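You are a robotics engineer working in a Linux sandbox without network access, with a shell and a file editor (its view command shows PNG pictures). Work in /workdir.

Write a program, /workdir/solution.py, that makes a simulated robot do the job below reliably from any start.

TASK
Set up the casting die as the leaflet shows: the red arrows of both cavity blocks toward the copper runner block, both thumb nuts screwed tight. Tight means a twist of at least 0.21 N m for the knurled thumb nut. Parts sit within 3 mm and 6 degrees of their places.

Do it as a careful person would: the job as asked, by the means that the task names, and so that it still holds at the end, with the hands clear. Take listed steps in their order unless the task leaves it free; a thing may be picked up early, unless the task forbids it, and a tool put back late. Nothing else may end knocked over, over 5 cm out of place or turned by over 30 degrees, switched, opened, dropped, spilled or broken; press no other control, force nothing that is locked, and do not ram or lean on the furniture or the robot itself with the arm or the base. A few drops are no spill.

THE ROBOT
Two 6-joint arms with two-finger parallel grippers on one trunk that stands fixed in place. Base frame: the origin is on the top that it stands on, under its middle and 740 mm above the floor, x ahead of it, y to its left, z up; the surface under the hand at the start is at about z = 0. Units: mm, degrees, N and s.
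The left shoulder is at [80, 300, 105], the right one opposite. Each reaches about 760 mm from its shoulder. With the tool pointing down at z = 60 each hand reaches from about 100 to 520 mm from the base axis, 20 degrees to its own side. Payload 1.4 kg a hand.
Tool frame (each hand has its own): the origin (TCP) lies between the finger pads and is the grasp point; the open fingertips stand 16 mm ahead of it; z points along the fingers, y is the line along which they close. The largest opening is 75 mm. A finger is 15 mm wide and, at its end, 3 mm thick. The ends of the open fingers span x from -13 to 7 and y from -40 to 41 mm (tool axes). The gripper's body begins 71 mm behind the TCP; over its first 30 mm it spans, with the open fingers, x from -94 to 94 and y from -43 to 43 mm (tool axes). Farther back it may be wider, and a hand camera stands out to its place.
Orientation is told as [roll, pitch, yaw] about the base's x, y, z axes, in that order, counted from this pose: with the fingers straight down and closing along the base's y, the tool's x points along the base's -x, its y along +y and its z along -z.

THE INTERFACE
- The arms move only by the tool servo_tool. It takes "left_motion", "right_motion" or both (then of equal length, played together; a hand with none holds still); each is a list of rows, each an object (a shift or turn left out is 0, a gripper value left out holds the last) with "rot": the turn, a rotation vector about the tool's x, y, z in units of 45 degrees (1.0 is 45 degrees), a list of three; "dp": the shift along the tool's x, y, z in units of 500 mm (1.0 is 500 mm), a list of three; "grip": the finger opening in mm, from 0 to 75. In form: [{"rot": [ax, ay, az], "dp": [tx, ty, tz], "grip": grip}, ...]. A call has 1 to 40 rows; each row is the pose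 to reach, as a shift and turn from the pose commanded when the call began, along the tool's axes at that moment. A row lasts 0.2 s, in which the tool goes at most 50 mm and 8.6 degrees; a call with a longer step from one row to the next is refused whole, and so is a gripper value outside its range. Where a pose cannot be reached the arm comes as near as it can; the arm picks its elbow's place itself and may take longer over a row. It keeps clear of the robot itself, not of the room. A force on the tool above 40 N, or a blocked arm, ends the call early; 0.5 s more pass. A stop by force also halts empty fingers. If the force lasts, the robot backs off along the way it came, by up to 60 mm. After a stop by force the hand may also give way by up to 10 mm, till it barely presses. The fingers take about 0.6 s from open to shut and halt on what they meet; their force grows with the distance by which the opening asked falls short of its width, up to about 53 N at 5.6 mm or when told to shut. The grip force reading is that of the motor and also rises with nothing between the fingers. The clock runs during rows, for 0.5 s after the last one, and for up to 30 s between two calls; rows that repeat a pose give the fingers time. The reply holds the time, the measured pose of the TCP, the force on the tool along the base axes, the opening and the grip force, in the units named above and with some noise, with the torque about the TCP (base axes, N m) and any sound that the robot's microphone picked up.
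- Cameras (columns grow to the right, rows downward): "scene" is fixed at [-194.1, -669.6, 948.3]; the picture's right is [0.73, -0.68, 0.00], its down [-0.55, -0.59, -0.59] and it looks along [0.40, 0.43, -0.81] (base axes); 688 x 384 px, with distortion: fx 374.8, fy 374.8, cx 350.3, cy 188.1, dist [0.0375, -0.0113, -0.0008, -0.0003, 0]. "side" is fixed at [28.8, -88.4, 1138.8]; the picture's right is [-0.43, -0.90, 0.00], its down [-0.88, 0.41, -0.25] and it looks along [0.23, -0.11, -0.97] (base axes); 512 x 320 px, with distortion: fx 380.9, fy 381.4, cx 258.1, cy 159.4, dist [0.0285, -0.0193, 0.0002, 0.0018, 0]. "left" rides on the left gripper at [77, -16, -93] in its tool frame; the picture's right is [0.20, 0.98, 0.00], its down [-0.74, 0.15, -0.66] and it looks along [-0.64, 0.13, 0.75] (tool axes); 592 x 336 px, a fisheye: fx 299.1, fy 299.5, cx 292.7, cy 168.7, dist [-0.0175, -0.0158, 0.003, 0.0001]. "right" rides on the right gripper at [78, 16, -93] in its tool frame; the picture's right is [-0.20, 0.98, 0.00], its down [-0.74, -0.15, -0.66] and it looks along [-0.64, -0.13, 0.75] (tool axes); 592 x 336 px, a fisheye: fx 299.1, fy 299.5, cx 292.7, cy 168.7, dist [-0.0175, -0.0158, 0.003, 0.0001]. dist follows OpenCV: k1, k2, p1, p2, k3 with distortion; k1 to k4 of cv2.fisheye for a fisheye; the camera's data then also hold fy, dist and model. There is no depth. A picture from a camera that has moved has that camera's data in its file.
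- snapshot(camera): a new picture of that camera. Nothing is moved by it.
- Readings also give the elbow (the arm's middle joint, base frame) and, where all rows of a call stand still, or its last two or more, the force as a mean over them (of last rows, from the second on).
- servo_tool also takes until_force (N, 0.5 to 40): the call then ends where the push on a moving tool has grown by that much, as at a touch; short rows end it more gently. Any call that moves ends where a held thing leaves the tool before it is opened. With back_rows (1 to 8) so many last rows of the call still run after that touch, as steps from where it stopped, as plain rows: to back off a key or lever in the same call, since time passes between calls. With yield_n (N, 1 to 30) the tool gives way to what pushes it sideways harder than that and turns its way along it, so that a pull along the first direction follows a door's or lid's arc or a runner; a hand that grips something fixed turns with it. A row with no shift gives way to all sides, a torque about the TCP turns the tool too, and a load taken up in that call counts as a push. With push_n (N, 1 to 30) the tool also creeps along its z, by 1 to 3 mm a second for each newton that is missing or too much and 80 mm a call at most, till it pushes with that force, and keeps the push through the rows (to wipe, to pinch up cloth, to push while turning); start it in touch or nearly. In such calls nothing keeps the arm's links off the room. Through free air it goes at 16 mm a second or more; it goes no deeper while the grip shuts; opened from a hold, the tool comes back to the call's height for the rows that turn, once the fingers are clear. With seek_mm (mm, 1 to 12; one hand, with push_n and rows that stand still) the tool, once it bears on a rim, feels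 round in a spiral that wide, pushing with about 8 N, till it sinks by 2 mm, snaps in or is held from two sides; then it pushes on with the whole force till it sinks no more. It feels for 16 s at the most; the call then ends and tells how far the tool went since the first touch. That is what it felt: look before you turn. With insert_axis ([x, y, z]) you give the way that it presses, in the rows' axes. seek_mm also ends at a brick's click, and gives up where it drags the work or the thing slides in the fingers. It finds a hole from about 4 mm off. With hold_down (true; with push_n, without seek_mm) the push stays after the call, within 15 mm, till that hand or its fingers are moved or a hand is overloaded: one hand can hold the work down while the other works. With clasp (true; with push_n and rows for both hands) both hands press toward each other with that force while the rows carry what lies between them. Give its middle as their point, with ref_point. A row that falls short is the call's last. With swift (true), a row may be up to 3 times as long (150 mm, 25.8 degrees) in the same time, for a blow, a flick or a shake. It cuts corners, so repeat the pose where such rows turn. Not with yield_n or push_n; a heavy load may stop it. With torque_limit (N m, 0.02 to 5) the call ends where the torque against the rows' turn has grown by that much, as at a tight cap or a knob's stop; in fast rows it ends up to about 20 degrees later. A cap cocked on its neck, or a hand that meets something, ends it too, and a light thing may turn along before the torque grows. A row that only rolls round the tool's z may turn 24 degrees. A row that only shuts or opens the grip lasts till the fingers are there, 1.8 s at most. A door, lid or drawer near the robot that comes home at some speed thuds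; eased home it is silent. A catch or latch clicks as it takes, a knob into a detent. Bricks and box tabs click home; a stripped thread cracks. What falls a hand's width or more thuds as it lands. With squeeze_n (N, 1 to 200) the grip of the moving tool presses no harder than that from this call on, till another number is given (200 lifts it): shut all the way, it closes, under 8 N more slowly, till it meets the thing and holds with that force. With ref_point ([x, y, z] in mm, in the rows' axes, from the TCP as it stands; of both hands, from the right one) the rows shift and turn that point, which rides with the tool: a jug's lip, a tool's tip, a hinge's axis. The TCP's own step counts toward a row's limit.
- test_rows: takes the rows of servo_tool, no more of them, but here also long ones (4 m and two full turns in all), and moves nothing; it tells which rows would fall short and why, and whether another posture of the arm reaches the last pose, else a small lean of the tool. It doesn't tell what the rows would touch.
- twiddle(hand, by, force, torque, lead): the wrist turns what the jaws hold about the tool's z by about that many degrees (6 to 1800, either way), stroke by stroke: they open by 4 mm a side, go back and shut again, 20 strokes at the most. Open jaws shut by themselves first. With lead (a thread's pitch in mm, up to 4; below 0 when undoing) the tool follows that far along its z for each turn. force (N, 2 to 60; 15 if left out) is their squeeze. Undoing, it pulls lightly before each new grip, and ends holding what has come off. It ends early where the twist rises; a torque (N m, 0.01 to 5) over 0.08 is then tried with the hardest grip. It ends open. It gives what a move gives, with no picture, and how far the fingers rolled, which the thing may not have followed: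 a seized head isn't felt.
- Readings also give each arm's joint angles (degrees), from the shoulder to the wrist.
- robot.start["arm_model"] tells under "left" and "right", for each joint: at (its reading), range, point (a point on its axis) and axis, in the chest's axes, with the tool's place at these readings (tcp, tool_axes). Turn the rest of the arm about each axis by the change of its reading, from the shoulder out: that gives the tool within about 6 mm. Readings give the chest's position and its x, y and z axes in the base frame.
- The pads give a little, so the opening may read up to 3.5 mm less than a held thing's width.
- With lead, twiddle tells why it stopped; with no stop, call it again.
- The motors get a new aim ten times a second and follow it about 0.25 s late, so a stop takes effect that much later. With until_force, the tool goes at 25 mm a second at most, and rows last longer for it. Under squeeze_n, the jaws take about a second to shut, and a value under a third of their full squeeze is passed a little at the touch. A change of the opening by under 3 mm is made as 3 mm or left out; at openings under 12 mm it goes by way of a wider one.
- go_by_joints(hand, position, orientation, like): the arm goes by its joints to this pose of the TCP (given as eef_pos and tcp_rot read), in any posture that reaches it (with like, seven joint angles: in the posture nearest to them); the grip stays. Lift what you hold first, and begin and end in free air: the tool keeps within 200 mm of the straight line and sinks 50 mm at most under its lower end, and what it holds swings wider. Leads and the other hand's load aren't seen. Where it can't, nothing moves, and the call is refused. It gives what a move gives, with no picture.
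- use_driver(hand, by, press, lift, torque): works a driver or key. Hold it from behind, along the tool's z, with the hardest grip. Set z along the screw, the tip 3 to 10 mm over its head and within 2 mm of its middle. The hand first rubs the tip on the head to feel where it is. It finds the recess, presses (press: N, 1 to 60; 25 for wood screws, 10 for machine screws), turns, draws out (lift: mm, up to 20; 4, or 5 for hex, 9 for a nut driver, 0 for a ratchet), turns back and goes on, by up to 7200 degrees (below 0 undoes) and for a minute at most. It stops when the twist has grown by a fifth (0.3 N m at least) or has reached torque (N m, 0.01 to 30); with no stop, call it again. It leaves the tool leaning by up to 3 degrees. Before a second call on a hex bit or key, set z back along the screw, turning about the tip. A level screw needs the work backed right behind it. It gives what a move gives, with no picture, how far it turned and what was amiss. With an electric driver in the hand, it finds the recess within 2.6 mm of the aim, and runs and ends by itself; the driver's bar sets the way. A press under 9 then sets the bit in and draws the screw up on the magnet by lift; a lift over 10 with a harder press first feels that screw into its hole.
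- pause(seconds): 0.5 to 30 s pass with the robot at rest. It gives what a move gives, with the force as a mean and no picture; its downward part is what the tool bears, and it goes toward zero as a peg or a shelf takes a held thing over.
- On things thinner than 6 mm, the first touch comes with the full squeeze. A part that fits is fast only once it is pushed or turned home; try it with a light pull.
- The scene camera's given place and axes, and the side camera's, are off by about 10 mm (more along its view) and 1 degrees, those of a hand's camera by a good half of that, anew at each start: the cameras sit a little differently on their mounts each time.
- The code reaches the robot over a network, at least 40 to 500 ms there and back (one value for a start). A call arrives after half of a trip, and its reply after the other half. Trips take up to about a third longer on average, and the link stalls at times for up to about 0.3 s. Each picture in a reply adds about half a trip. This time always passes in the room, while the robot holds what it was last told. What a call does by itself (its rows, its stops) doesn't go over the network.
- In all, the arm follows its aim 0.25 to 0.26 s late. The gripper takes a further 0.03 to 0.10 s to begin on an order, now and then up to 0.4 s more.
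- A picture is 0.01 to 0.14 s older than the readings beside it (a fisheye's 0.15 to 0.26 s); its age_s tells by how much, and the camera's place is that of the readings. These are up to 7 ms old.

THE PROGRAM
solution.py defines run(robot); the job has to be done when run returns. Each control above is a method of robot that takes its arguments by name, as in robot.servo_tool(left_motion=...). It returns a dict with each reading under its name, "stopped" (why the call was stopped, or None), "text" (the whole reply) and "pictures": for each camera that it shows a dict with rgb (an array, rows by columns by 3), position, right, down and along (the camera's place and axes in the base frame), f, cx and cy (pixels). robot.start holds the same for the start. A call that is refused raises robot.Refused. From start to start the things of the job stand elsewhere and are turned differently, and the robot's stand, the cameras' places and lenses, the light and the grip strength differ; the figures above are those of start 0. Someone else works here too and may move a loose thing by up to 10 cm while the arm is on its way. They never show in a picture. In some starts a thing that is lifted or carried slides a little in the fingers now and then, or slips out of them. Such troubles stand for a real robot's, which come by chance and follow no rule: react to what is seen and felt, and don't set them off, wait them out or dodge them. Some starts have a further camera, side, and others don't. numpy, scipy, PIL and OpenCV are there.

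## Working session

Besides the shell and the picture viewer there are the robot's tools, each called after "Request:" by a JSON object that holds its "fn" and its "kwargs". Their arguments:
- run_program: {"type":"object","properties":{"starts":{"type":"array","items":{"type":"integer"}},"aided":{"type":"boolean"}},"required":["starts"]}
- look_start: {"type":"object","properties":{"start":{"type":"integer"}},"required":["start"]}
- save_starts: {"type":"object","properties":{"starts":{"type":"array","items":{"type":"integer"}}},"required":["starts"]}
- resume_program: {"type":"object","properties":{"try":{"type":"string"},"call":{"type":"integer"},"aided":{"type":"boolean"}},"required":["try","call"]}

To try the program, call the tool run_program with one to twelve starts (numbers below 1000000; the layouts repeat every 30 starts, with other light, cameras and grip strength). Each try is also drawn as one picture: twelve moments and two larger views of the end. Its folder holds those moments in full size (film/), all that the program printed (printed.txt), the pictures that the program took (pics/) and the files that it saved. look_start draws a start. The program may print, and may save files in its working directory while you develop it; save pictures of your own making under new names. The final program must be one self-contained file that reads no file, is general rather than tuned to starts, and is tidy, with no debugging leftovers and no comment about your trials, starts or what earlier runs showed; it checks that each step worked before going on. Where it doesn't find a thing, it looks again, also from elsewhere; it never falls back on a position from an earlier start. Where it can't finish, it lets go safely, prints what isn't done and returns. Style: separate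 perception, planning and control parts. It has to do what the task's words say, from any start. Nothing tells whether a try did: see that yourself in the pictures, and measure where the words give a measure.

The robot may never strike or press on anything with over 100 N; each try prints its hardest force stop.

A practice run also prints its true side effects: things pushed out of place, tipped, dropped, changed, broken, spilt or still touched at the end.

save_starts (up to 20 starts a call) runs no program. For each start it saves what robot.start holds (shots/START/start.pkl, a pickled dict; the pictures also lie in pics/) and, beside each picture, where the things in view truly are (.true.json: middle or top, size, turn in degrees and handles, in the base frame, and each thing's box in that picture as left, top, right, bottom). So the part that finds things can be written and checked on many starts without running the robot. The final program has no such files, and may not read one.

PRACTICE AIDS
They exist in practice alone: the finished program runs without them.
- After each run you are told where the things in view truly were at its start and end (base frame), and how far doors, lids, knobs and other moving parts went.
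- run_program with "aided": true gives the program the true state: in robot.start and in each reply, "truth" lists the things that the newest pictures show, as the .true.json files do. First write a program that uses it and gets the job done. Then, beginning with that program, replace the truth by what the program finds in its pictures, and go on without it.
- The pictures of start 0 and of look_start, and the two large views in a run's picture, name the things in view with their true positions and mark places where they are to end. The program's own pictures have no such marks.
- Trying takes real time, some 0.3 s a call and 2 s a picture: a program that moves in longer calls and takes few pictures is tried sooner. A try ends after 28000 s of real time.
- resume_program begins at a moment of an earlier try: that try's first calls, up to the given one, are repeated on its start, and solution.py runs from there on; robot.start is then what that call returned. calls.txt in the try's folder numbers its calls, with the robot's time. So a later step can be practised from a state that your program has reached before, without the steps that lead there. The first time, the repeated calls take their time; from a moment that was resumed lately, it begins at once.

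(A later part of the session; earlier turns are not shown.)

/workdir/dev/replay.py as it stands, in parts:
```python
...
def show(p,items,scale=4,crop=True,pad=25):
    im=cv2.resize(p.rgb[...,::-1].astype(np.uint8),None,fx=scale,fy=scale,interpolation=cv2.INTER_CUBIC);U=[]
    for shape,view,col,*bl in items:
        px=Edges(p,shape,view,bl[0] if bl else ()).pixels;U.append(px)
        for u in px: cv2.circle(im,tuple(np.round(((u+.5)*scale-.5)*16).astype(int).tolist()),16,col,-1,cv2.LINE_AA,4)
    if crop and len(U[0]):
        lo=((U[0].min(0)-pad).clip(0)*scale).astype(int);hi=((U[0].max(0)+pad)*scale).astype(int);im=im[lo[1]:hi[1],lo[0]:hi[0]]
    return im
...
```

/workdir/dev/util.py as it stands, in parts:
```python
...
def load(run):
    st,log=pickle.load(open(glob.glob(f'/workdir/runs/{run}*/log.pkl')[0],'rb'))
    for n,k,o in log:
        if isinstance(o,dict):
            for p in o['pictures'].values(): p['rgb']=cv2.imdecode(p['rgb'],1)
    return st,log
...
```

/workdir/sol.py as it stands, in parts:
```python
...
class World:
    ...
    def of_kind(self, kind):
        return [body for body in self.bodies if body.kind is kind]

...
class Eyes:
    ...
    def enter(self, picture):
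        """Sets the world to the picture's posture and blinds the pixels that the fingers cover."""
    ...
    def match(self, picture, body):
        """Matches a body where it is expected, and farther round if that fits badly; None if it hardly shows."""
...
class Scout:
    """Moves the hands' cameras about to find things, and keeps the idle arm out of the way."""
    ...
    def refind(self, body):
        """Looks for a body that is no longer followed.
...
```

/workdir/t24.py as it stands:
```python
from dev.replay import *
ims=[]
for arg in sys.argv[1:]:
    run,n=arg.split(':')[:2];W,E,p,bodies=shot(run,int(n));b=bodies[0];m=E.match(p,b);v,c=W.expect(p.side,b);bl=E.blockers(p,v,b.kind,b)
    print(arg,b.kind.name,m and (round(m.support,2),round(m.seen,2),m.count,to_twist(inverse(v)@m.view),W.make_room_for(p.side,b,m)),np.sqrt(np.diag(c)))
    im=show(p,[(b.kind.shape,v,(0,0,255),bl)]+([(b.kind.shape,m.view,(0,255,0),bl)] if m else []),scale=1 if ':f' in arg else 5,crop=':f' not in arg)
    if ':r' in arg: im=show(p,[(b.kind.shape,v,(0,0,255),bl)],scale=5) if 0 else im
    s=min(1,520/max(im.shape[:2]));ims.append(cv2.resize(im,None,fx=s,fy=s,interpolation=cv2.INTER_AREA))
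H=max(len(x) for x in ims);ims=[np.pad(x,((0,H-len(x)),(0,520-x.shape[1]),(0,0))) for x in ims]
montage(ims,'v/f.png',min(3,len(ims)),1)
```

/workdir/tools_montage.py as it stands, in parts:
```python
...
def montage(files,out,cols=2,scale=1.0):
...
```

```bash
cd /workdir && cat > t72.py <<'EOF'
from dev.replay import *
run,ck=sys.argv[1:3];r,(job,body)=at(run,ck);r.stop=int(sys.argv[3])
P=[];f=Scout.read
def g(s,p,*a,**k):
    P[:]=p;return f(s,p,*a,**k)
Scout.read=g
try: job.scout.refind(body)
except End: pass
b=job.world.of_kind(body.kind)[-1];E=job.scout.eyes;ims=[]
for p in P[:3]:
    E.enter(p);m=E.match(p,b);print(m.support,m.seen,m.count)
    a=show(p,[(b.kind.shape,m.view,(0,255,0))],scale=6,pad=12);ims.append(a)
H=max(len(x) for x in ims);Wd=max(x.shape[1] for x in ims);ims=[np.pad(x,((0,H-len(x)),(0,Wd-x.shape[1]),(0,0))) for x in ims]
montage(ims,'v/f.png',3,1)
EOF
python3 t72.py 045_start112 r993 1003; cat src/32_match.py
```

```text
0.3970394625630514 1.0 78
0.4120872879527048 1.0 78
0.312290290622218 1.0 79
# ======================================================================================
# Perception: matching a shape to a picture's edges
# ======================================================================================


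def narrow_down(merits, covariance):
    """The best of a cloud of guesses round zero, which each of the merit functions narrows down in turn."""
    random, size = np.random.default_rng(0), len(covariance)
    stiffness = np.linalg.inv(covariance)
    guesses = random.normal(size=(1200, size)) @ np.linalg.cholesky(covariance).T
    for merit in merits:
        best = guesses[np.argsort(0.004 * ((guesses @ stiffness) * guesses).sum(axis=1) - merit(guesses))[:50]]
        scatter = np.linalg.cholesky(0.5 * np.cov(best.T) + 1e-4 * covariance)
        guesses = np.vstack([best, np.repeat(best, 15, axis=0) + random.normal(size=(750, size)) @ scatter.T])
    return best[0]


@dataclass
class Match:
    """A shape's pose in the camera's frame, and how well the picture bears it out."""
    view: np.ndarray
    information: np.ndarray
    pull: np.ndarray
    support: float
    seen: float
    count: int
    worth: float                 # about how many independent edge points that is


class Edges:
    """The edges of a shape that a picture shows, and how they move with the shape's pose."""

    def __init__(self, picture, shape, view, blockers):
        self.picture = picture
        points, tangents = shape.edges(inverse(view)[:3, 3])
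        total = len(points)
        seen = picture.shows(picture.project(apply(view, points)))
        for other, other_view in blockers:
            if seen.any():
                relative = apply(inverse(other_view) @ view, points[seen])
                seen[seen] = ~other.hides(relative, inverse(other_view)[:3, 3], grown=-0.3)
        points, tangents = points[seen], tangents[seen]
        self.count, self.seen = len(points), len(points) / max(total, 1)
        self.pixels = picture.project(apply(view, points))
        slopes = np.stack([picture.project(apply(view, points + step)) - self.pixels for step in np.eye(3) * 0.1], 2) * 10
        along = np.einsum("nij,nj->ni", slopes, tangents)
        stretch = np.linalg.norm(along, axis=1) + 1e-9
        self.along = along / stretch[:, None]
        self.across = self.along[:, ::-1] * (1, -1)
        gradient = np.einsum("ni,nij->nj", self.across, slopes)
        self.jacobian = np.hstack([gradient, np.cross(points, gradient) * RAD])
        self.tolerance = np.hypot(0.62, 0.22 * np.linalg.norm(gradient, axis=1))
        self.worth = np.clip(stretch * 2.5 / 4, 0, 1)

    def profiles(self, image, steps, offsets=0.0):
        across = (np.reshape(offsets, (-1, 1)) + steps)[..., None] * self.across[:, None]
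        return sum(self.picture.sample(image, (self.pixels + k * self.along)[:, None] + across, cv2.INTER_CUBIC)
                   for k in (-1, 0, 1)) / 3

    def strengths(self, reach):
        """How much each place across each edge looks like an edge, in half pixels."""
        steps = np.arange(-np.ceil(reach) - 1, np.ceil(reach) + 1.25, 0.5)
        profile = self.profiles(self.picture.tone, steps)
        contrast = np.linalg.norm(profile[:, 2:] - profile[:, :-2], axis=2) / 3 ** 0.5
        peaks = (contrast[:, 1:-1] >= contrast[:, 2:]) & (contrast[:, 1:-1] > contrast[:, :-2])
        return steps[2:-2], np.where(peaks, contrast[:, 1:-1] ** 2 / (contrast[:, 1:-1] ** 2 + 6.0 ** 2), 0)

    def nearest(self, reach):
        """The offset and the strength of the likeliest edge; it is centred in linear light."""
        steps, strengths = self.strengths(reach)
        best = (strengths * np.exp(-0.5 * (steps / (0.6 * reach)) ** 2)).argmax(axis=1)
        offsets, fine = steps[best], np.arange(-2.5, 2.75, 0.5)
        profile = self.profiles(self.picture.light, fine, offsets)
        rise = profile[:, 2:] - profile[:, :-2]
        rise = np.maximum((rise * rise[:, 4:5]).sum(axis=2), 0) ** 2
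        centre = np.zeros(self.count)
        for _ in range(3):
            weights = rise * np.exp(-0.5 * ((fine[1:-1] - centre[:, None]) / 1.3) ** 2)
            centre = weights @ fine[1:-1] / (weights.sum(axis=1) + 1e-20)
        return offsets + centre, strengths[np.arange(self.count), best]

    def spread(self, covariance):
        """How many pixels the edges may be off."""
        return np.sqrt(np.percentile(np.einsum("ni,ij,nj->n", self.jacobian, covariance, self.jacobian), 90))

    def search(self, covariance, most=24.0):
        """The twist that lays the most edges on edges."""
        reach = min(most, 3 * self.spread(covariance) + 2)
        steps, strengths = self.strengths(reach)

        def merit(tolerance, guesses):
            near = np.exp(-0.5 * ((steps[:, None] - steps) / tolerance) ** 2)
            scores = np.pad((strengths[:, :, None] * near.astype(np.float32)).max(axis=1), ((0, 0), (1, 1)))
            places = np.round((guesses @ self.jacobian.T - steps[0]) * 2 + 1).astype(int).clip(0, len(steps) + 1)
            return scores[np.arange(self.count), places] @ self.worth / self.worth.sum()

        return narrow_down([partial(merit, tolerance) for tolerance in np.geomspace(max(reach / 5, 1.0), 0.7, 5)], covariance)


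def match_shape(picture, shape, expected, covariance, blockers=(), start=None, within=None):
    """Fits a shape that is expected at a pose in the camera's frame; None if too little of it shows.

    With `start` no search is needed; `within` says that the outline is right to so many pixels.
    """
    covariance = covariance + np.eye(6) * 1e-4
    view = expected if start is None else start
    edges = Edges(picture, shape, view, blockers)
    if edges.count < 12:
        return None
    stiffness = np.linalg.inv(covariance)
    doubt = covariance
    if within:
        doubt = np.linalg.inv(stiffness + edges.jacobian.T @ edges.jacobian / edges.count / within ** 2)
    if start is None and edges.spread(doubt) > 0.9:
        view = view @ from_twist(edges.search(doubt))
    for reach in (3.0, 2.0, 2.0):
        edges = Edges(picture, shape, view, blockers)
        if edges.count < 12:
            return None
        offsets, strengths = edges.nearest(reach)
        prior, step = to_twist(inverse(view) @ expected), np.zeros(6)
        for _ in range(4):
            misfit = offsets - edges.jacobian @ step
            weights = edges.worth * strengths / (1 + (misfit / (reach / 4)) ** 2) ** 2
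            weights = weights / edges.tolerance ** 2 / (1 + weights.sum() / 150)
            information = edges.jacobian.T @ (edges.jacobian * weights[:, None])
            pull = edges.jacobian.T @ (weights * offsets)
            step = np.linalg.solve(information + stiffness, pull + stiffness @ prior)
        view = view @ from_twist(step)
    support = (strengths * np.exp(-0.5 * (misfit / edges.tolerance) ** 2)) @ edges.worth / edges.worth.sum()
    return Match(view, information, pull - information @ step, support, edges.seen, edges.count, edges.worth.sum())
```

View /workdir/v/f.png

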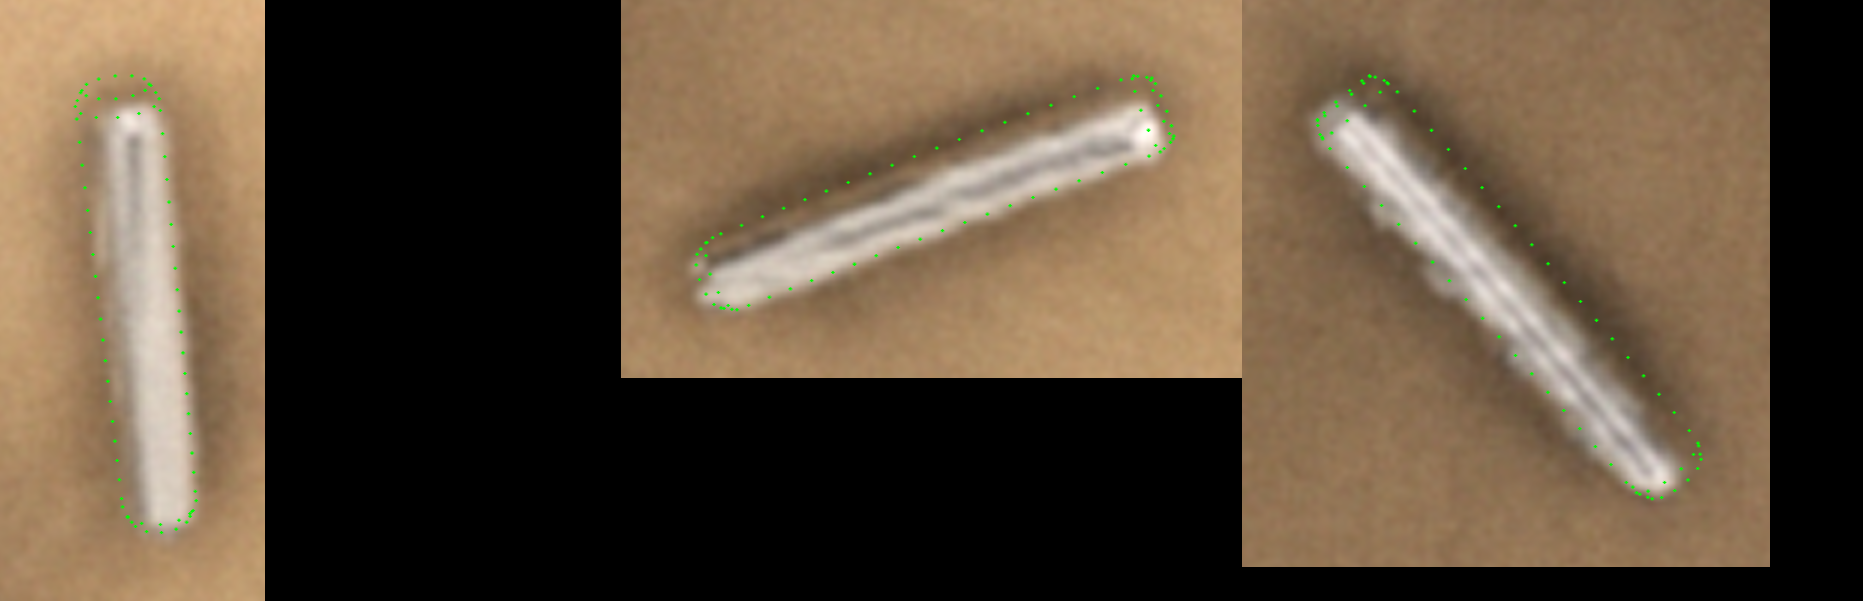

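```bash
cd /workdir && export OMP_NUM_THREADS=1; time python3 t20.py 22 29 10 0 2>&1 | cut -c1-900; grep -n "TAKE\|TROUBLE\|READ\|SHORT\|PUT\|STOPPED" runs/045_start100*/trace.txt | cut -c1-170 | sed -n 1,60p
```

```text
22 39s cor:rp20c17s3R0 pil:lp0c6s3T bus:rp30c11s8 con:rp30c9s5 nut:lp30c16s3R0
29 46s cav:rp20c19s5R0 pil:lp0c5s3T con:lp0c5s2R0 bus:rp0c12s2R0(7s) nut:rp0c13s3R0
10 41s cor:lp30c16s8 cov:rp30c11s5 nut:rp37c14s4R0
0 27s cop:lp10c10s3R0 cov:rp20c14s5
1:187 TAKE copper runner block left pitch 20 tilt 0  cost 7.9 5.1 seat [293.2 236.2 -0.1]
50:349 TROUBLE the copper runner block doesn't go in
53:  367 PUT True [230.0 110.0 0.0] 0
54:441 TAKE copper runner block right pitch 10 tilt 0  cost 7.3 4.0 seat [231.5 105.5 -0.0]
69:570 TAKE cavity block right pitch 0 tilt 0  cost 6.9 4.7 seat [361.8 -430.8 -0.1]
84:635 TAKE cavity block right pitch 0 tilt 0  cost 11.3 6.1 seat [140.8 21.9 0.0]
98:744 TAKE slot core right pitch 20 tilt 0  cost 10.6 7.3 seat [378.7 -302.3 0.1]
111:828 TAKE slot core left pitch 30 tilt 0  cost 17.2 8.1 seat [-1.6 224.3 0.0]
119:872 TROUBLE the left hand doesn't get to the slot core
120:883 TAKE slot core left pitch 37 tilt 0  cost 18.1 8.1 seat [-2.5 223.9 0.1]
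139:1030 TAKE cover block left pitch 10 tilt 0  cost 8.7 5.0 seat [345.5 128.8 0.1]
141:1032 TROUBLE the cover block isn't where it was
142:  1039 READ 3 False [('cover block', '[338.4 114.3 6.1]', 0)]
143:1055 TAKE cover block left pitch 10 tilt 0  cost 8.7 5.0 seat [338.4 114.3 0.1]
145:1057 TROUBLE the cover block isn't where it was
146:  1064 READ 3 False [('cover block', '[307.8 86.5 6.0]', 0)]
147:1096 TAKE cover block left pitch 10 tilt 0  cost 10.5 5.0 seat [307.8 86.5 0.0]
155:1110 TROUBLE the left hand doesn't get to the cover block
156:1112 TAKE cover block right pitch 0 tilt 0  cost 11.0 3.6 seat [307.3 84.8 -0.0]
158:1116 TROUBLE the cover block isn't where it was
159:  1123 READ 3 False [('cover block', '[313.7 109.8 6.1]', 0)]
160:1149 TAKE cover block left pitch 20 tilt 0  cost 9.5 5.4 seat [313.7 109.8 0.1]
168:1171 TROUBLE the left hand doesn't get to the cover block
169:1174 TAKE cover block right pitch 10 tilt 0  cost 10.6 4.3 seat [313.8 109.4 -0.1]
182:1228 TAKE cover block right pitch 30 tilt 0  cost 13.5 4.6 seat [3.7 -112.4 0.0]
183:  1235 SHORT row 27: the arm would meet the robot's body; short by 3.0 mm and 2.0 degrees
184:1235 TROUBLE the right arm fell short of a pose
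185:1244 TAKE cover block right pitch 20 tilt 0  cost 14.1 4.4 seat [3.7 -112.4 0.0]
186:  1250 SHORT row 28: the arm would meet the robot's body; short by 7.0 mm and 3.0 degrees
187:1250 TROUBLE the right arm fell short of a pose
188:1258 TAKE cover block right pitch 10 tilt 0  cost 15.2 4.5 seat [3.7 -112.4 0.0]
199:1326 TAKE guide pillar right pitch 0 tilt 1  cost 4.9 2.5 seat [199.1 -619.5 3.6]
212:1364 TAKE guide pillar right pitch 0 tilt 0  cost 6.1 3.8 seat [150.5 -631.5 3.5]
227:1448 TAKE clamp plate right pitch 0 tilt 0  cost 6.7 3.4 seat [321.9 -90.4 0.2]
242:1549 TAKE sprue bush right pitch 0 tilt 0  cost 8.7 4.9 seat [251.3 -649.9 -0.0]
257:1592 TAKE pouring cone right pitch 0 tilt 0  cost 3.6 1.9 seat [244.1 -442.2 -0.1]
271:1756 TAKE thick washer right pitch 0 tilt 0  cost 7.6 4.9 seat [22.2 -499.5 -0.0]
285:1812 TAKE thick washer right pitch 0 tilt 0  cost 8.4 5.0 seat [211.1 10.3 -0.1]
300:1864 TAKE thumb nut right pitch 0 tilt 0  cost 6.5 3.0 seat [303.6 -523.3 0.0]
real	1m21.374s
user	2m32.011s
sys	0m1.648s
```

```bash
cd /workdir && sed -n 139,181p runs/045_start100*/trace.txt | cut -c1-150; python3 - <<'EOF'
import json,glob
for f in sorted(glob.glob('/workdir/shots/10/pics/*true.json'))[:4]:
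    for t in json.load(open(f))['things']:
        if 'cover' in t['name']: print(t['name'],t['centre'],t['yaw'])
EOF
export OMP_NUM_THREADS=1; python3 t24.py 045_start100:1032:f 045_start100:1057:f 045_start100:1099:f 045_start100:1109:f 045_start100:1116:f 045_start100:1170:f
```

```text
1030 TAKE cover block left pitch 10 tilt 0  cost 8.7 5.0 seat [345.5 128.8 0.1]
  1032 look 1 / 2 0.21/1.00 MISS  gap 69.1 w 0.0
1032 TROUBLE the cover block isn't where it was
  1039 READ 3 False [('cover block', '[338.4 114.3 6.1]', 0)]
1055 TAKE cover block left pitch 10 tilt 0  cost 8.7 5.0 seat [338.4 114.3 0.1]
  1057 look 1 / 2 0.29/0.88 MISS  gap 69.9 w 0.0
1057 TROUBLE the cover block isn't where it was
  1064 READ 3 False [('cover block', '[307.8 86.5 6.0]', 0)]
1096 TAKE cover block left pitch 10 tilt 0  cost 10.5 5.0 seat [307.8 86.5 0.0]
  1098 look 2 / 2 0.57/1.00   gap 60.8 w 0.0
  1100 look 2 / 2 0.52/0.98   gap 60.8 w 0.0
  1102 look 2 / 2 0.58/1.00   gap 60.8 w 0.0
  1104 look 2 / 2 0.59/1.00   gap 60.8 w 0.0
  1106 look 2 / 2 0.55/1.00   gap 60.8 w 0.0
  1108 look 2 / 2 0.54/0.98   gap 60.6 w 0.0
  1110 look 2 / 2 0.56/0.97   gap 60.6 w 0.0
1110 TROUBLE the left hand doesn't get to the cover block
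1112 TAKE cover block right pitch 0 tilt 0  cost 11.0 3.6 seat [307.3 84.8 -0.0]
  1116 look 1 / 2 0.32/0.90 MISS  gap 60.6 w 0.0
1116 TROUBLE the cover block isn't where it was
  1123 READ 3 False [('cover block', '[313.7 109.8 6.1]', 0)]
1149 TAKE cover block left pitch 20 tilt 0  cost 9.5 5.4 seat [313.7 109.8 0.1]
  1153 look 2 / 2 0.60/1.00   gap 69.8 w 0.0
  1156 look 2 / 2 0.64/1.00   gap 69.8 w 0.0
  1159 look 2 / 2 0.55/1.00   gap 69.8 w 0.0
  1162 look 2 / 2 0.57/1.00   gap 69.8 w 0.0
  1165 look 2 / 2 0.63/1.00   gap 69.8 w 0.0
  1168 look 2 / 2 0.60/0.99   gap 69.8 w 0.0
  1171 look 2 / 2 0.64/0.99   gap 69.8 w 0.0
1171 TROUBLE the left hand doesn't get to the cover block
1174 TAKE cover block right pitch 10 tilt 0  cost 10.6 4.3 seat [313.8 109.4 -0.1]
  1178 look 2 / 2 0.66/1.00   gap 69.6 w 0.0
  1181 look 2 / 2 0.67/1.00   gap 69.6 w 0.0
  1184 look 2 / 2 0.67/1.00   gap 69.6 w 0.0
  1194 look 5 / 5 0.77/0.81 0.51/0.12  [8.9 -0.5 35.0 -0.0 -0.3 -0.4] gap 49.6 w 2.6
  1201 look 6 / 6 0.69/0.81 0.52/0.12  [1.2 0.3 20.2 0.0 -3.5 -0.1] gap 49.6 w 2.9
  1204 look 6 / 6 0.72/0.81 0.55/0.13  [-2.0 0.6 22.8 0.1 -3.3 0.0] gap 49.6 w 2.8
  1207 look 6 / 6 0.72/0.81 0.56/0.13  [-1.3 0.5 22.2 0.1 -3.4 0.1] gap 49.6 w 2.9
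    1209 stage [0.3 0.2 7.4 -0.2 -3.9 -0.2] [-1.0 0.3 -0.9]
    1211 stage [0.6 -0.2 -0.3 -0.1 -0.4 -0.2] [0.4 1.0 1.7]
  1212 look 7 / 7 0.74/0.61 0.64/0.19  [0.3 -0.3 -0.1 -0.1 -0.4 -0.0] gap 49.6 w 2.9
  attempt True [-3.5 0.0]
  1218 look 6 / 6 0.78/0.80  [1.0 -0.4 0.0 -0.3 0.1 -179.8] gap 59.5 w 0.0
cover block [349.0, 131.0, 6.0] 3.0
cover block [8.0, -112.0, 6.0] 19.0
cover block [349.0, 131.0, 6.0] 3.0
cover block [8.0, -112.0, 6.0] 19.0
cover block [349.0, 131.0, 6.0] 3.0
cover block [8.0, -112.0, 6.0] 19.0
cover block [349.0, 131.0, 6.0] 3.0
cover block [8.0, -112.0, 6.0] 19.0
045_start100:1032:f cover block (np.float64(0.23), 1.0, 194, array([-5.45,  5.92, -1.15,  0.71,  0.86,  4.81]), True) [1.59 1.59 0.3  0.15 0.15 1.51]
045_start100:1057:f cover block (np.float64(0.29), 0.88, 171, array([-6.06, -4.98,  0.04, -0.54,  0.75,  0.05]), True) [1.62 1.62 0.27 0.15 0.15 1.52]Traceback (most recent call last):
  File "/workdir/t24.py", line 4, in <module>
    run,n=arg.split(':')[:2];W,E,p,bodies=shot(run,int(n));b=bodies[0];m=E.match(p,b);v,c=W.expect(p.side,b);bl=E.blockers(p,v,b.kind,b)
                                          ~~~~^^^^^^^^^^^^
  File "/workdir/dev/replay.py", line 29, in shot
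    r=Fake(run);G['_R'][0]=r;W,side,posture,gap,bodies=G['restore'](f'{r.dir}/ck_look{n}.pkl')
                                                       ~~~~~~~~~~~~^^^^^^^^^^^^^^^^^^^^^^^^^^^
  File "sol", line 3019, in restore
FileNotFoundError: [Errno 2] No such file or directory: '/workdir/runs/045_start100/ck_look1099.pkl'
```

```bash
cd /workdir && export OMP_NUM_THREADS=1; python3 t24.py 045_start100:1032:f 045_start100:1057:f 045_start100:1098:f 045_start100:1110:f 045_start100:1116:f 045_start100:1171:f; cat t58.py; grep -i "cover\|moved\|someone" runs/045_start100*/*.txt | grep -v trace | cut -c1-250 | head -20
```

```text
045_start100:1032:f cover block (np.float64(0.23), 1.0, 194, array([-5.45,  5.92, -1.15,  0.71,  0.86,  4.81]), True) [1.59 1.59 0.3  0.15 0.15 1.51]
045_start100:1057:f cover block (np.float64(0.29), 0.88, 171, array([-6.06, -4.98,  0.04, -0.54,  0.75,  0.05]), True) [1.62 1.62 0.27 0.15 0.15 1.52]
045_start100:1098:f cover block (np.float64(0.59), 1.0, 182, array([ 0.21, -1.29, -0.22, -0.01,  0.11,  0.29]), True) [1.61 1.62 0.25 0.15 0.15 1.52]
045_start100:1110:f cover block (np.float64(0.55), 0.97, 176, array([ 0.09,  0.16, -0.01,  0.02, -0.02,  0.02]), True) [0.24 0.21 0.13 0.12 0.1  0.13]
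045_start100:1116:f cover block (np.float64(0.27), 0.91, 168, array([ 4.85,  8.15,  3.84,  1.32, -1.06,  2.72]), True) [1.62 1.59 0.38 0.14 0.14 1.51]
045_start100:1171:f cover block (np.float64(0.64), 0.99, 178, array([ 0.03,  0.21, -0.04,  0.03,  0.01,  0.  ]), True) [0.22 0.2  0.14 0.11 0.09 0.11]
from dev.replay import *
np.set_printoptions(precision=1,suppress=True,linewidth=220)
for run,a,b,side in [a.split(':') for a in sys.argv[1:]]:
    r=Fake(run)
    for i in range(int(a)-1,int(b)):
        name,kw,o=r.log[i]
        if isinstance(o,str) or name in ('test_rows','snapshot'): print(i+1,name,str(o)[:30]);continue
        rows=kw.get('left_motion') or kw.get('right_motion') or []
        print(i+1,name,len(rows),o[side+'_eef_pos'],o[side+'_tcp_rot'],np.array(o[side+'_joint angles'])[MOVING_JOINTS],o[side+'_contact_force'],o[side+'_ft_torque'],o[side+'_finger_gap'])
runs/045_start100/printed.txt:Trouble: the cover block isn't where it was
runs/045_start100/printed.txt:Trouble: the cover block isn't where it was
runs/045_start100/printed.txt:Trouble: the left hand doesn't get to the cover block
runs/045_start100/printed.txt:Trouble: the cover block isn't where it was
runs/045_start100/printed.txt:Trouble: the left hand doesn't get to the cover block
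```

View /workdir/v/f.png

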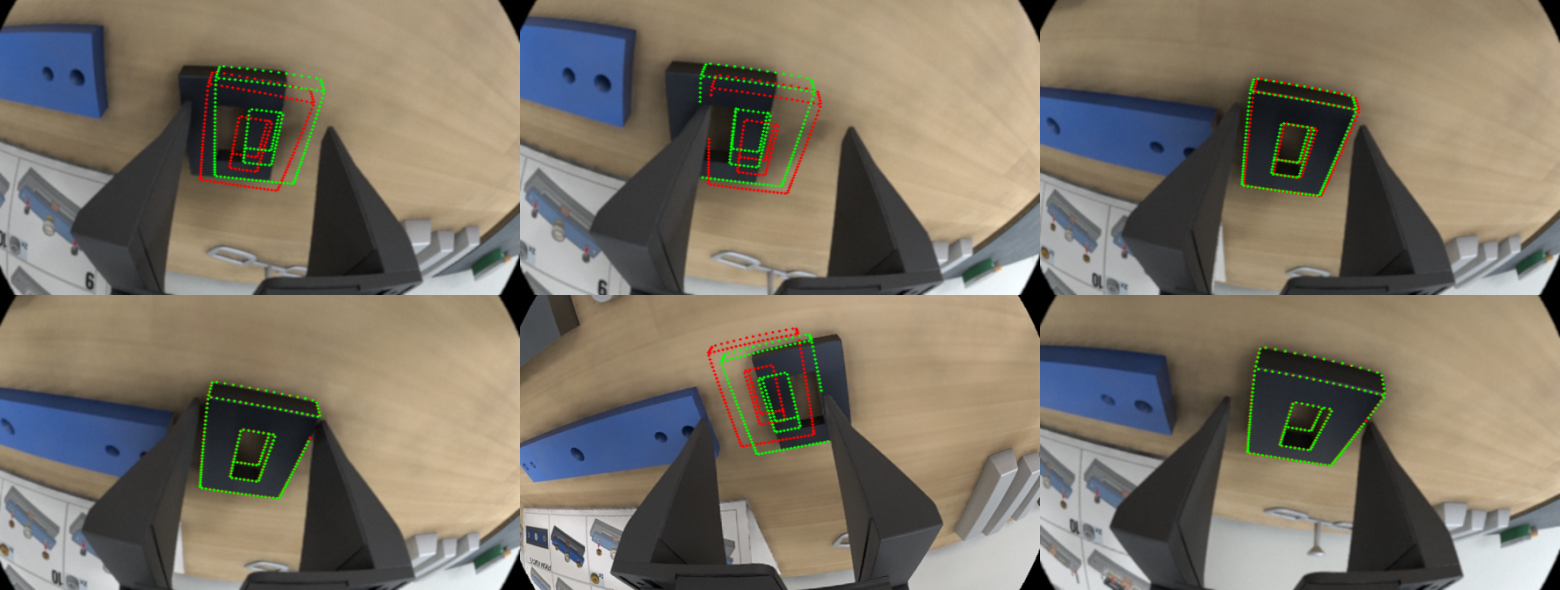

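```bash
cd /workdir && export OMP_NUM_THREADS=1; python3 t58.py 045_start100:1096:1111:left 045_start100:1149:1172:left | grep -v snapshot | cut -c1-200; cat src/34_world.py | sed -n 1,231p
```

```text
1096 test_rows {'stopped': None, 'text': 'eve
1097 servo_tool 21 [290.7, 85.0, 25.9] [-1.1, -2.1, 2.8] [ 38.   18.  106.4  53.3  90.6  40.8] [-2.6, 2.7, -0.6] [-0.01, 0.09, -0.08] 60.8
1099 servo_tool 23 [289.0, 86.5, 17.0] [-1.0, -2.3, 2.9] [ 38.1  18.2 108.2  51.3  90.8  41. ] [-0.8, 1.2, 2.8] [0.08, 0.0, 0.0] 60.8
1101 servo_tool 27 [288.9, 85.9, 16.4] [-1.0, -3.4, 2.9] [ 38.6  17.6 109.1  50.2  91.5  41.4] [-0.7, 0.6, 11.2] [0.39, 0.08, 0.0] 60.8
1103 servo_tool 20 [289.9, 86.2, 16.7] [-1.1, -3.7, 3.1] [ 38.5  17.3 109.3  49.9  91.7  41.5] [-2.2, 1.8, 11.5] [0.36, 0.04, -0.02] 60.8
1105 servo_tool 20 [290.4, 86.2, 16.4] [-0.9, -3.9, 3.3] [ 38.5  17.4 109.2  49.9  91.9  41.7] [-1.4, 0.3, 12.1] [0.38, 0.09, 0.03] 60.8
1107 servo_tool 20 [290.9, 86.0, 16.5] [-1.1, -4.4, 3.4] [ 38.6  17.  109.6  49.4  92.2  41.9] [-2.8, -0.6, 11.1] [0.4, 0.15, 0.03] 60.6
1109 servo_tool 20 [291.9, 85.8, 16.3] [-1.0, -4.8, 3.5] [ 38.7  17.  109.6  49.2  92.5  42. ] [-3.0, -0.1, 12.3] [0.37, 0.1, 0.11] 60.6
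1111 servo_tool 15 [297.3, 86.1, 24.2] [-0.8, -4.2, 3.6] [ 38.   17.7 106.9  51.7  92.2  41.5] [0.7, -1.2, -0.6] [-0.02, -0.01, -0.02] 60.8
1149 test_rows {'stopped': None, 'text': 'eve
1150 test_rows {'stopped': None, 'text': 'eve
1151 test_rows {'stopped': None, 'text': 'eve
1152 servo_tool 20 [314.6, 111.3, 31.9] [-1.2, -18.6, 7.3] [ 37.5   7.1 118.   40.6 102.1  43.1] [0.2, -0.1, 1.5] [-0.01, 0.07, -0.07] 69.8
1154 test_rows {'stopped': None, 'text': 'eve
1155 servo_tool 23 [316.5, 110.8, 18.5] [-1.4, -18.8, 7.7] [ 37.4   8.5 119.7  37.3 102.2  43.4] [0.0, 1.3, -0.7] [-0.03, -0.02, -0.01] 69.8
1157 test_rows {'stopped': None, 'text': 'eve
1158 servo_tool 25 [316.6, 110.2, 17.2] [-1.5, -19.6, 7.2] [ 37.7   8.3 120.4  36.2 102.6  43. ] [-1.4, 0.6, 9.0] [0.3, 0.09, 0.09] 69.8
1160 test_rows {'stopped': None, 'text': 'eve
1161 servo_tool 20 [316.1, 109.1, 17.3] [-1.5, -19.7, 7.0] [ 38.    8.2 120.5  36.  102.8  43. ] [-1.0, 3.1, 8.1] [-0.01, 0.02, -0.02] 69.8
1163 test_rows {'stopped': None, 'text': 'eve
1164 servo_tool 20 [316.4, 109.1, 17.3] [-1.5, -19.7, 7.0] [ 38.    8.3 120.4  36.  102.7  43. ] [-2.5, 0.6, 6.9] [0.07, 0.0, -0.01] 69.8
1166 test_rows {'stopped': None, 'text': 'eve
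1167 servo_tool 20 [316.5, 108.8, 17.3] [-1.5, -19.8, 6.9] [ 38.    8.3 120.4  36.  102.7  43. ] [-3.0, 0.9, 6.2] [0.24, 0.01, 0.05] 69.8
1169 test_rows {'stopped': None, 'text': 'eve
1170 servo_tool 20 [316.2, 108.6, 17.6] [-1.8, -19.8, 6.9] [ 38.    8.1 120.6  35.7 102.5  42.8] [-1.1, -0.2, 7.3] [0.25, 0.03, 0.04] 69.8
1172 test_rows {'stopped': None, 'text': 'eve
# ======================================================================================
# Perception: the filter
# ======================================================================================

SIDES = ("left", "right")
FRICTION_LAG = np.array([0.35, 0.95, 1.0, 0.6, 0.65, 0.6])

# What keeps an arm's true pose from its readings: (mean, standard deviation) of six numbers each.
ARM_ERRORS = {
    "offset": (0, [1.7, 0.7, 0.7, 2.8, 2, 2.8]),
    "base": ([0, 0, -1, 0, -0.9, 0], [2, 2, 3, 0.4, 0.5, 0.7]),
    "mount": (0, [3.5, 3.5, 8, 0.4, 0.4, 0.4]),
    "backlash": ([-0.13, -0.02, 0, -0.03, -0.16, -0.25], [0.04, 0.02, 0.02, 0.04, 0.05, 0.08]),
    "sag": ([0, 0.8, 0.5, 4, 4, 4], [0.01, 0.5, 0.5, 2, 2, 2]),
    "play": (0, [0.06, 0.03, 0.03, 0.07, 0.09, 0.13]),
}
MODEL_DOUBT = np.diag(np.square([0.15, 0.15, 0.2, 0.2, 0.2, 0.1]))
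ON_BENCH = np.array([10, 10, 0.1, 0.1, 0.1, 6])
ASLANT = np.array([10, 10, 6, 10, 10, 6])
SLID = np.array([4.0, 0.4, 4.0, 1.5, 10.0, 1.5])
IN_STAND = np.array([0.7, 0.7, 0.3, 1.2, 1.2, 0.1])


def opposite(side):
    return SIDES[side == "left"]


def doubt_about(kind, pose, deviation, axes=None):
    """The covariance of a pose that may shift along and turn about given axes through the thing's middle."""
    frame = np.eye(4) if axes is None else axes.copy()
    frame[:3, 3] = apply(pose, kind.middle)
    spread = adjoint(inverse(pose) @ frame) * deviation
    return spread @ spread.T


class Body:
    """A thing whose pose is followed. It rests on the bench (no parent), on a body or in a hand (a side)."""

    def __init__(self, kind, slot):
        self.kind, self.slot = kind, slot
        self.parent, self.origin = None, np.eye(4)
        self.fitted = False
        self.arrow_votes = 0
        self.fallen = False      # whether it may lie in any way, once it is lost
        self.trust = 1.0         # grows when it was missed in vain; then less support will do


class World:
    """A Kalman filter over the errors of both arms and the poses of all bodies."""

    def __init__(self, chains, mounts):
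        self.chains, self.mounts = chains, mounts
        self.mean, self.covariance = np.zeros(0), np.zeros((0, 0))
        self.errors = {side: {name: self.allot(*prior) for name, prior in ARM_ERRORS.items()} for side in SIDES}
        self.trunk = trunk_shape([chain.foot for chain in chains.values()])
        self.postures = {}
        self.bodies = []
        self.fingers = {side: Body(None, self.allot(0, 0.3)) for side in SIDES}
        for side, fingers in self.fingers.items():
            fingers.parent = side

    def allot(self, mean, deviation):
        slot = slice(len(self.mean), len(self.mean) + 6)
        self.mean, self.covariance = np.pad(self.mean, (0, 6)), np.pad(self.covariance, (0, 6))
        self.reset(slot, mean, np.diag(np.ones(6) * np.square(deviation)))
        return slot

    def reset(self, slot, mean, covariance):
        self.mean[slot] = mean
        self.covariance[slot] = self.covariance[:, slot] = 0
        self.covariance[slot, slot] = covariance

    def add(self, kind, pose, parent=None, deviation=ON_BENCH):
        body = Body(kind, self.allot(0, 1))
        self.bodies.append(body)
        self.put(body, pose, parent, deviation)
        return body

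    def put(self, body, pose, parent=None, deviation=ON_BENCH, axes=None):
        """Starts a body afresh at a pose in the base frame; `deviation` is along the base's axes or `axes`."""
        body.parent, body.origin = parent, inverse(self.frame(parent)[0]) @ pose
        self.reset(body.slot, 0, doubt_about(body.kind, pose, deviation, axes))

    @contextlib.contextmanager
    def supposing(self):
        """What is learnt in here is forgotten afterwards."""
        kept = self.mean.copy(), self.covariance.copy(), dict(self.postures), list(self.bodies)
        yield
        self.mean, self.covariance, self.postures, self.bodies = kept

    def shake(self, body, deviation):
        """Allows that a body has moved a little."""
        self.covariance[body.slot, body.slot] += doubt_about(body.kind, self.pose(body), deviation)

    def flip(self, body):
        """Turns a body's frame half round about its z."""
        change = np.eye(len(self.mean))
        change[body.slot, body.slot] = adjoint(turn(z=180))
        body.origin = body.origin @ turn(z=180)
        self.mean, self.covariance = change @ self.mean, change @ self.covariance @ change.T

    def of_kind(self, kind):
        return [body for body in self.bodies if body.kind is kind]

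    def missing(self, kinds):
        return [kind for kind in kinds if len(self.of_kind(kind)) < kind.count]

    def lose(self, body):
        """Stops following a body; its origin keeps where it was last."""
        self.put(body, self.pose(body))
        self.bodies.remove(body)

    def set_posture(self, side, joints, lag):
        """Tells where an arm is now. The play in its joints is partly kept over a short move."""
        if side in self.postures:
            kept = np.exp(-np.abs(joints - self.postures[side][0]) / 1.5)
            slot, scale = self.errors[side]["play"], np.ones(len(self.mean))
            scale[slot] = kept
            self.mean *= scale
            self.covariance *= np.outer(scale, scale)
            self.covariance[slot, slot] += np.diag((1 - kept ** 2) * np.square(ARM_ERRORS["play"][1]))
        self.postures[side] = (np.array(joints), np.clip(lag / FRICTION_LAG, -1, 1))

    def true_forward(self, side, joints, lag=0.0):
        """The tool's true pose at these readings, and the twists of the joints."""
        return self.tool_at(side, joints, lag)[:2]

    def solve(self, side, target, seed=None, margin=3.0):
        """The readings at which the tool truly is at `target`, or None."""
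        chain = self.chains[side]
        if seed is None:
            seed = chain.solve(target, margin=-12) if chain.radius(target[:3, 3]) < 720 else None
        return None if seed is None else chain.solve(target, seed, lambda joints: self.true_forward(side, joints), margin)

    def tool_at(self, side, joints, lag):
        chain, errors = self.chains[side], {name: self.mean[slot] for name, slot in self.errors[side].items()}
        pose, twists = chain.forward(joints)
        x, y, _ = apply(pose, (-30, 0, -90))
        levers = -(twists[2] / RAD + twists[3] * y - twists[4] * x) / 1000
        pose, twists = chain.forward(joints + errors["offset"] + errors["backlash"] * lag + errors["sag"] * levers
                                     + errors["play"])
        base = shift(*chain.foot) @ from_twist(errors["base"]) @ shift(*-chain.foot)
        return base @ pose, adjoint(base) @ twists, levers

    def frame(self, owner):
        """The pose of the bench, a hand or a body, and its twists for a change of each number in the filter."""
        slopes = np.zeros((6, len(self.mean)))
        if owner is None:
            return np.eye(4), slopes
        if owner in SIDES:
            (joints, lag), slots = self.postures[owner], self.errors[owner]
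            pose, twists, levers = self.tool_at(owner, joints, lag)
            slopes[:, slots["offset"]] = slopes[:, slots["play"]] = twists
            slopes[:, slots["backlash"]], slopes[:, slots["sag"]] = twists * lag, twists * levers
            slopes[:, slots["base"]] = adjoint(shift(*self.chains[owner].foot))
            return pose, slopes
        pose, slopes = self.frame(owner.parent)
        return self.chained(pose @ owner.origin, slopes, owner.slot)

    def chained(self, pose, slopes, slot):
        moved = pose @ from_twist(self.mean[slot])
        pivot = pose.copy()
        pivot[:3, 3] = moved[:3, 3]
        slopes[:, slot] = adjoint(pivot)
        return moved, slopes

    def pose(self, owner):
        return self.frame(owner)[0]

    def middle(self, body):
        return apply(self.pose(body), body.kind.middle)

    def camera(self, side):
        pose, slopes = self.frame(side)
        return self.chained(pose @ self.mounts[side], slopes, self.errors[side]["mount"])

    def view(self, side, body):
        """A body's pose in a camera's frame, and its slopes in the body's own frame."""
        (camera, camera_slopes), (pose, slopes) = self.camera(side), self.frame(body)
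        return inverse(camera) @ pose, adjoint(inverse(pose)) @ (slopes - camera_slopes)

    def leeway(self, side, body):
        """What may put a body well off where a camera expects it: it slid in the hand, or the joints played."""
        more = np.zeros_like(self.covariance)
        if body.parent == side and body.kind:
            more[body.slot, body.slot] = doubt_about(body.kind, self.pose(body), SLID, self.pose(side))
        else:
            slot = self.errors[side]["play"]
            more[slot, slot] = np.diag(np.square(ARM_ERRORS["play"][1])) * 49
        return more

    def expect(self, side, body, leeway=0.0):
        """A body's pose in a camera's frame and its covariance, with a share of the leeway."""
        view, slopes = self.view(side, body)
        return view, slopes @ (self.covariance + leeway ** 2 * self.leeway(side, body)) @ slopes.T

    def expect_at(self, side, kind, pose, deviation):
        """Like `expect`, for a thing that is not followed yet."""
        camera, slopes = self.camera(side)
        slopes = adjoint(inverse(pose)) @ slopes
        return inverse(camera) @ pose, slopes @ self.covariance @ slopes.T + doubt_about(kind, pose, deviation)

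    def make_room_for(self, side, body, match):
        """Allows as much of the leeway as a match needs; False if even all of it can't explain the match."""
        for share in (0, 0.3, 0.6, 1):
            view, covariance = self.expect(side, body, share)
            urge = match.pull + match.information @ to_twist(inverse(view) @ match.view)
            spread = match.information + match.information @ (covariance + MODEL_DOUBT) @ match.information
            if urge @ np.linalg.solve(spread + 1e-3 * np.eye(6), urge) < (16 if share < 1 else 30):
                self.covariance += share ** 2 * self.leeway(side, body)
                return True
        return False

    def absorb(self, side, body, match):
        """Takes a match in, as an iterated Kalman step, unless it is too surprising."""
        if not self.make_room_for(side, body, match):
            return False
        before = self.mean.copy()
        for _ in range(3):
            view, slopes = self.view(side, body)
            shared = self.covariance @ slopes.T
            gain = shared @ np.linalg.inv(np.eye(6) + match.information @ slopes @ shared)
            misfit = to_twist(inverse(match.view) @ view) + slopes @ (before - self.mean)
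            self.mean = before + gain @ (match.pull - match.information @ misfit)
        self.covariance -= gain @ match.information @ shared.T
        self.covariance = (self.covariance + self.covariance.T) / 2
        return True

    def loosen(self, factor):
        """Forgets some of what was learnt, so that new pictures count for more."""
        self.covariance *= factor
```

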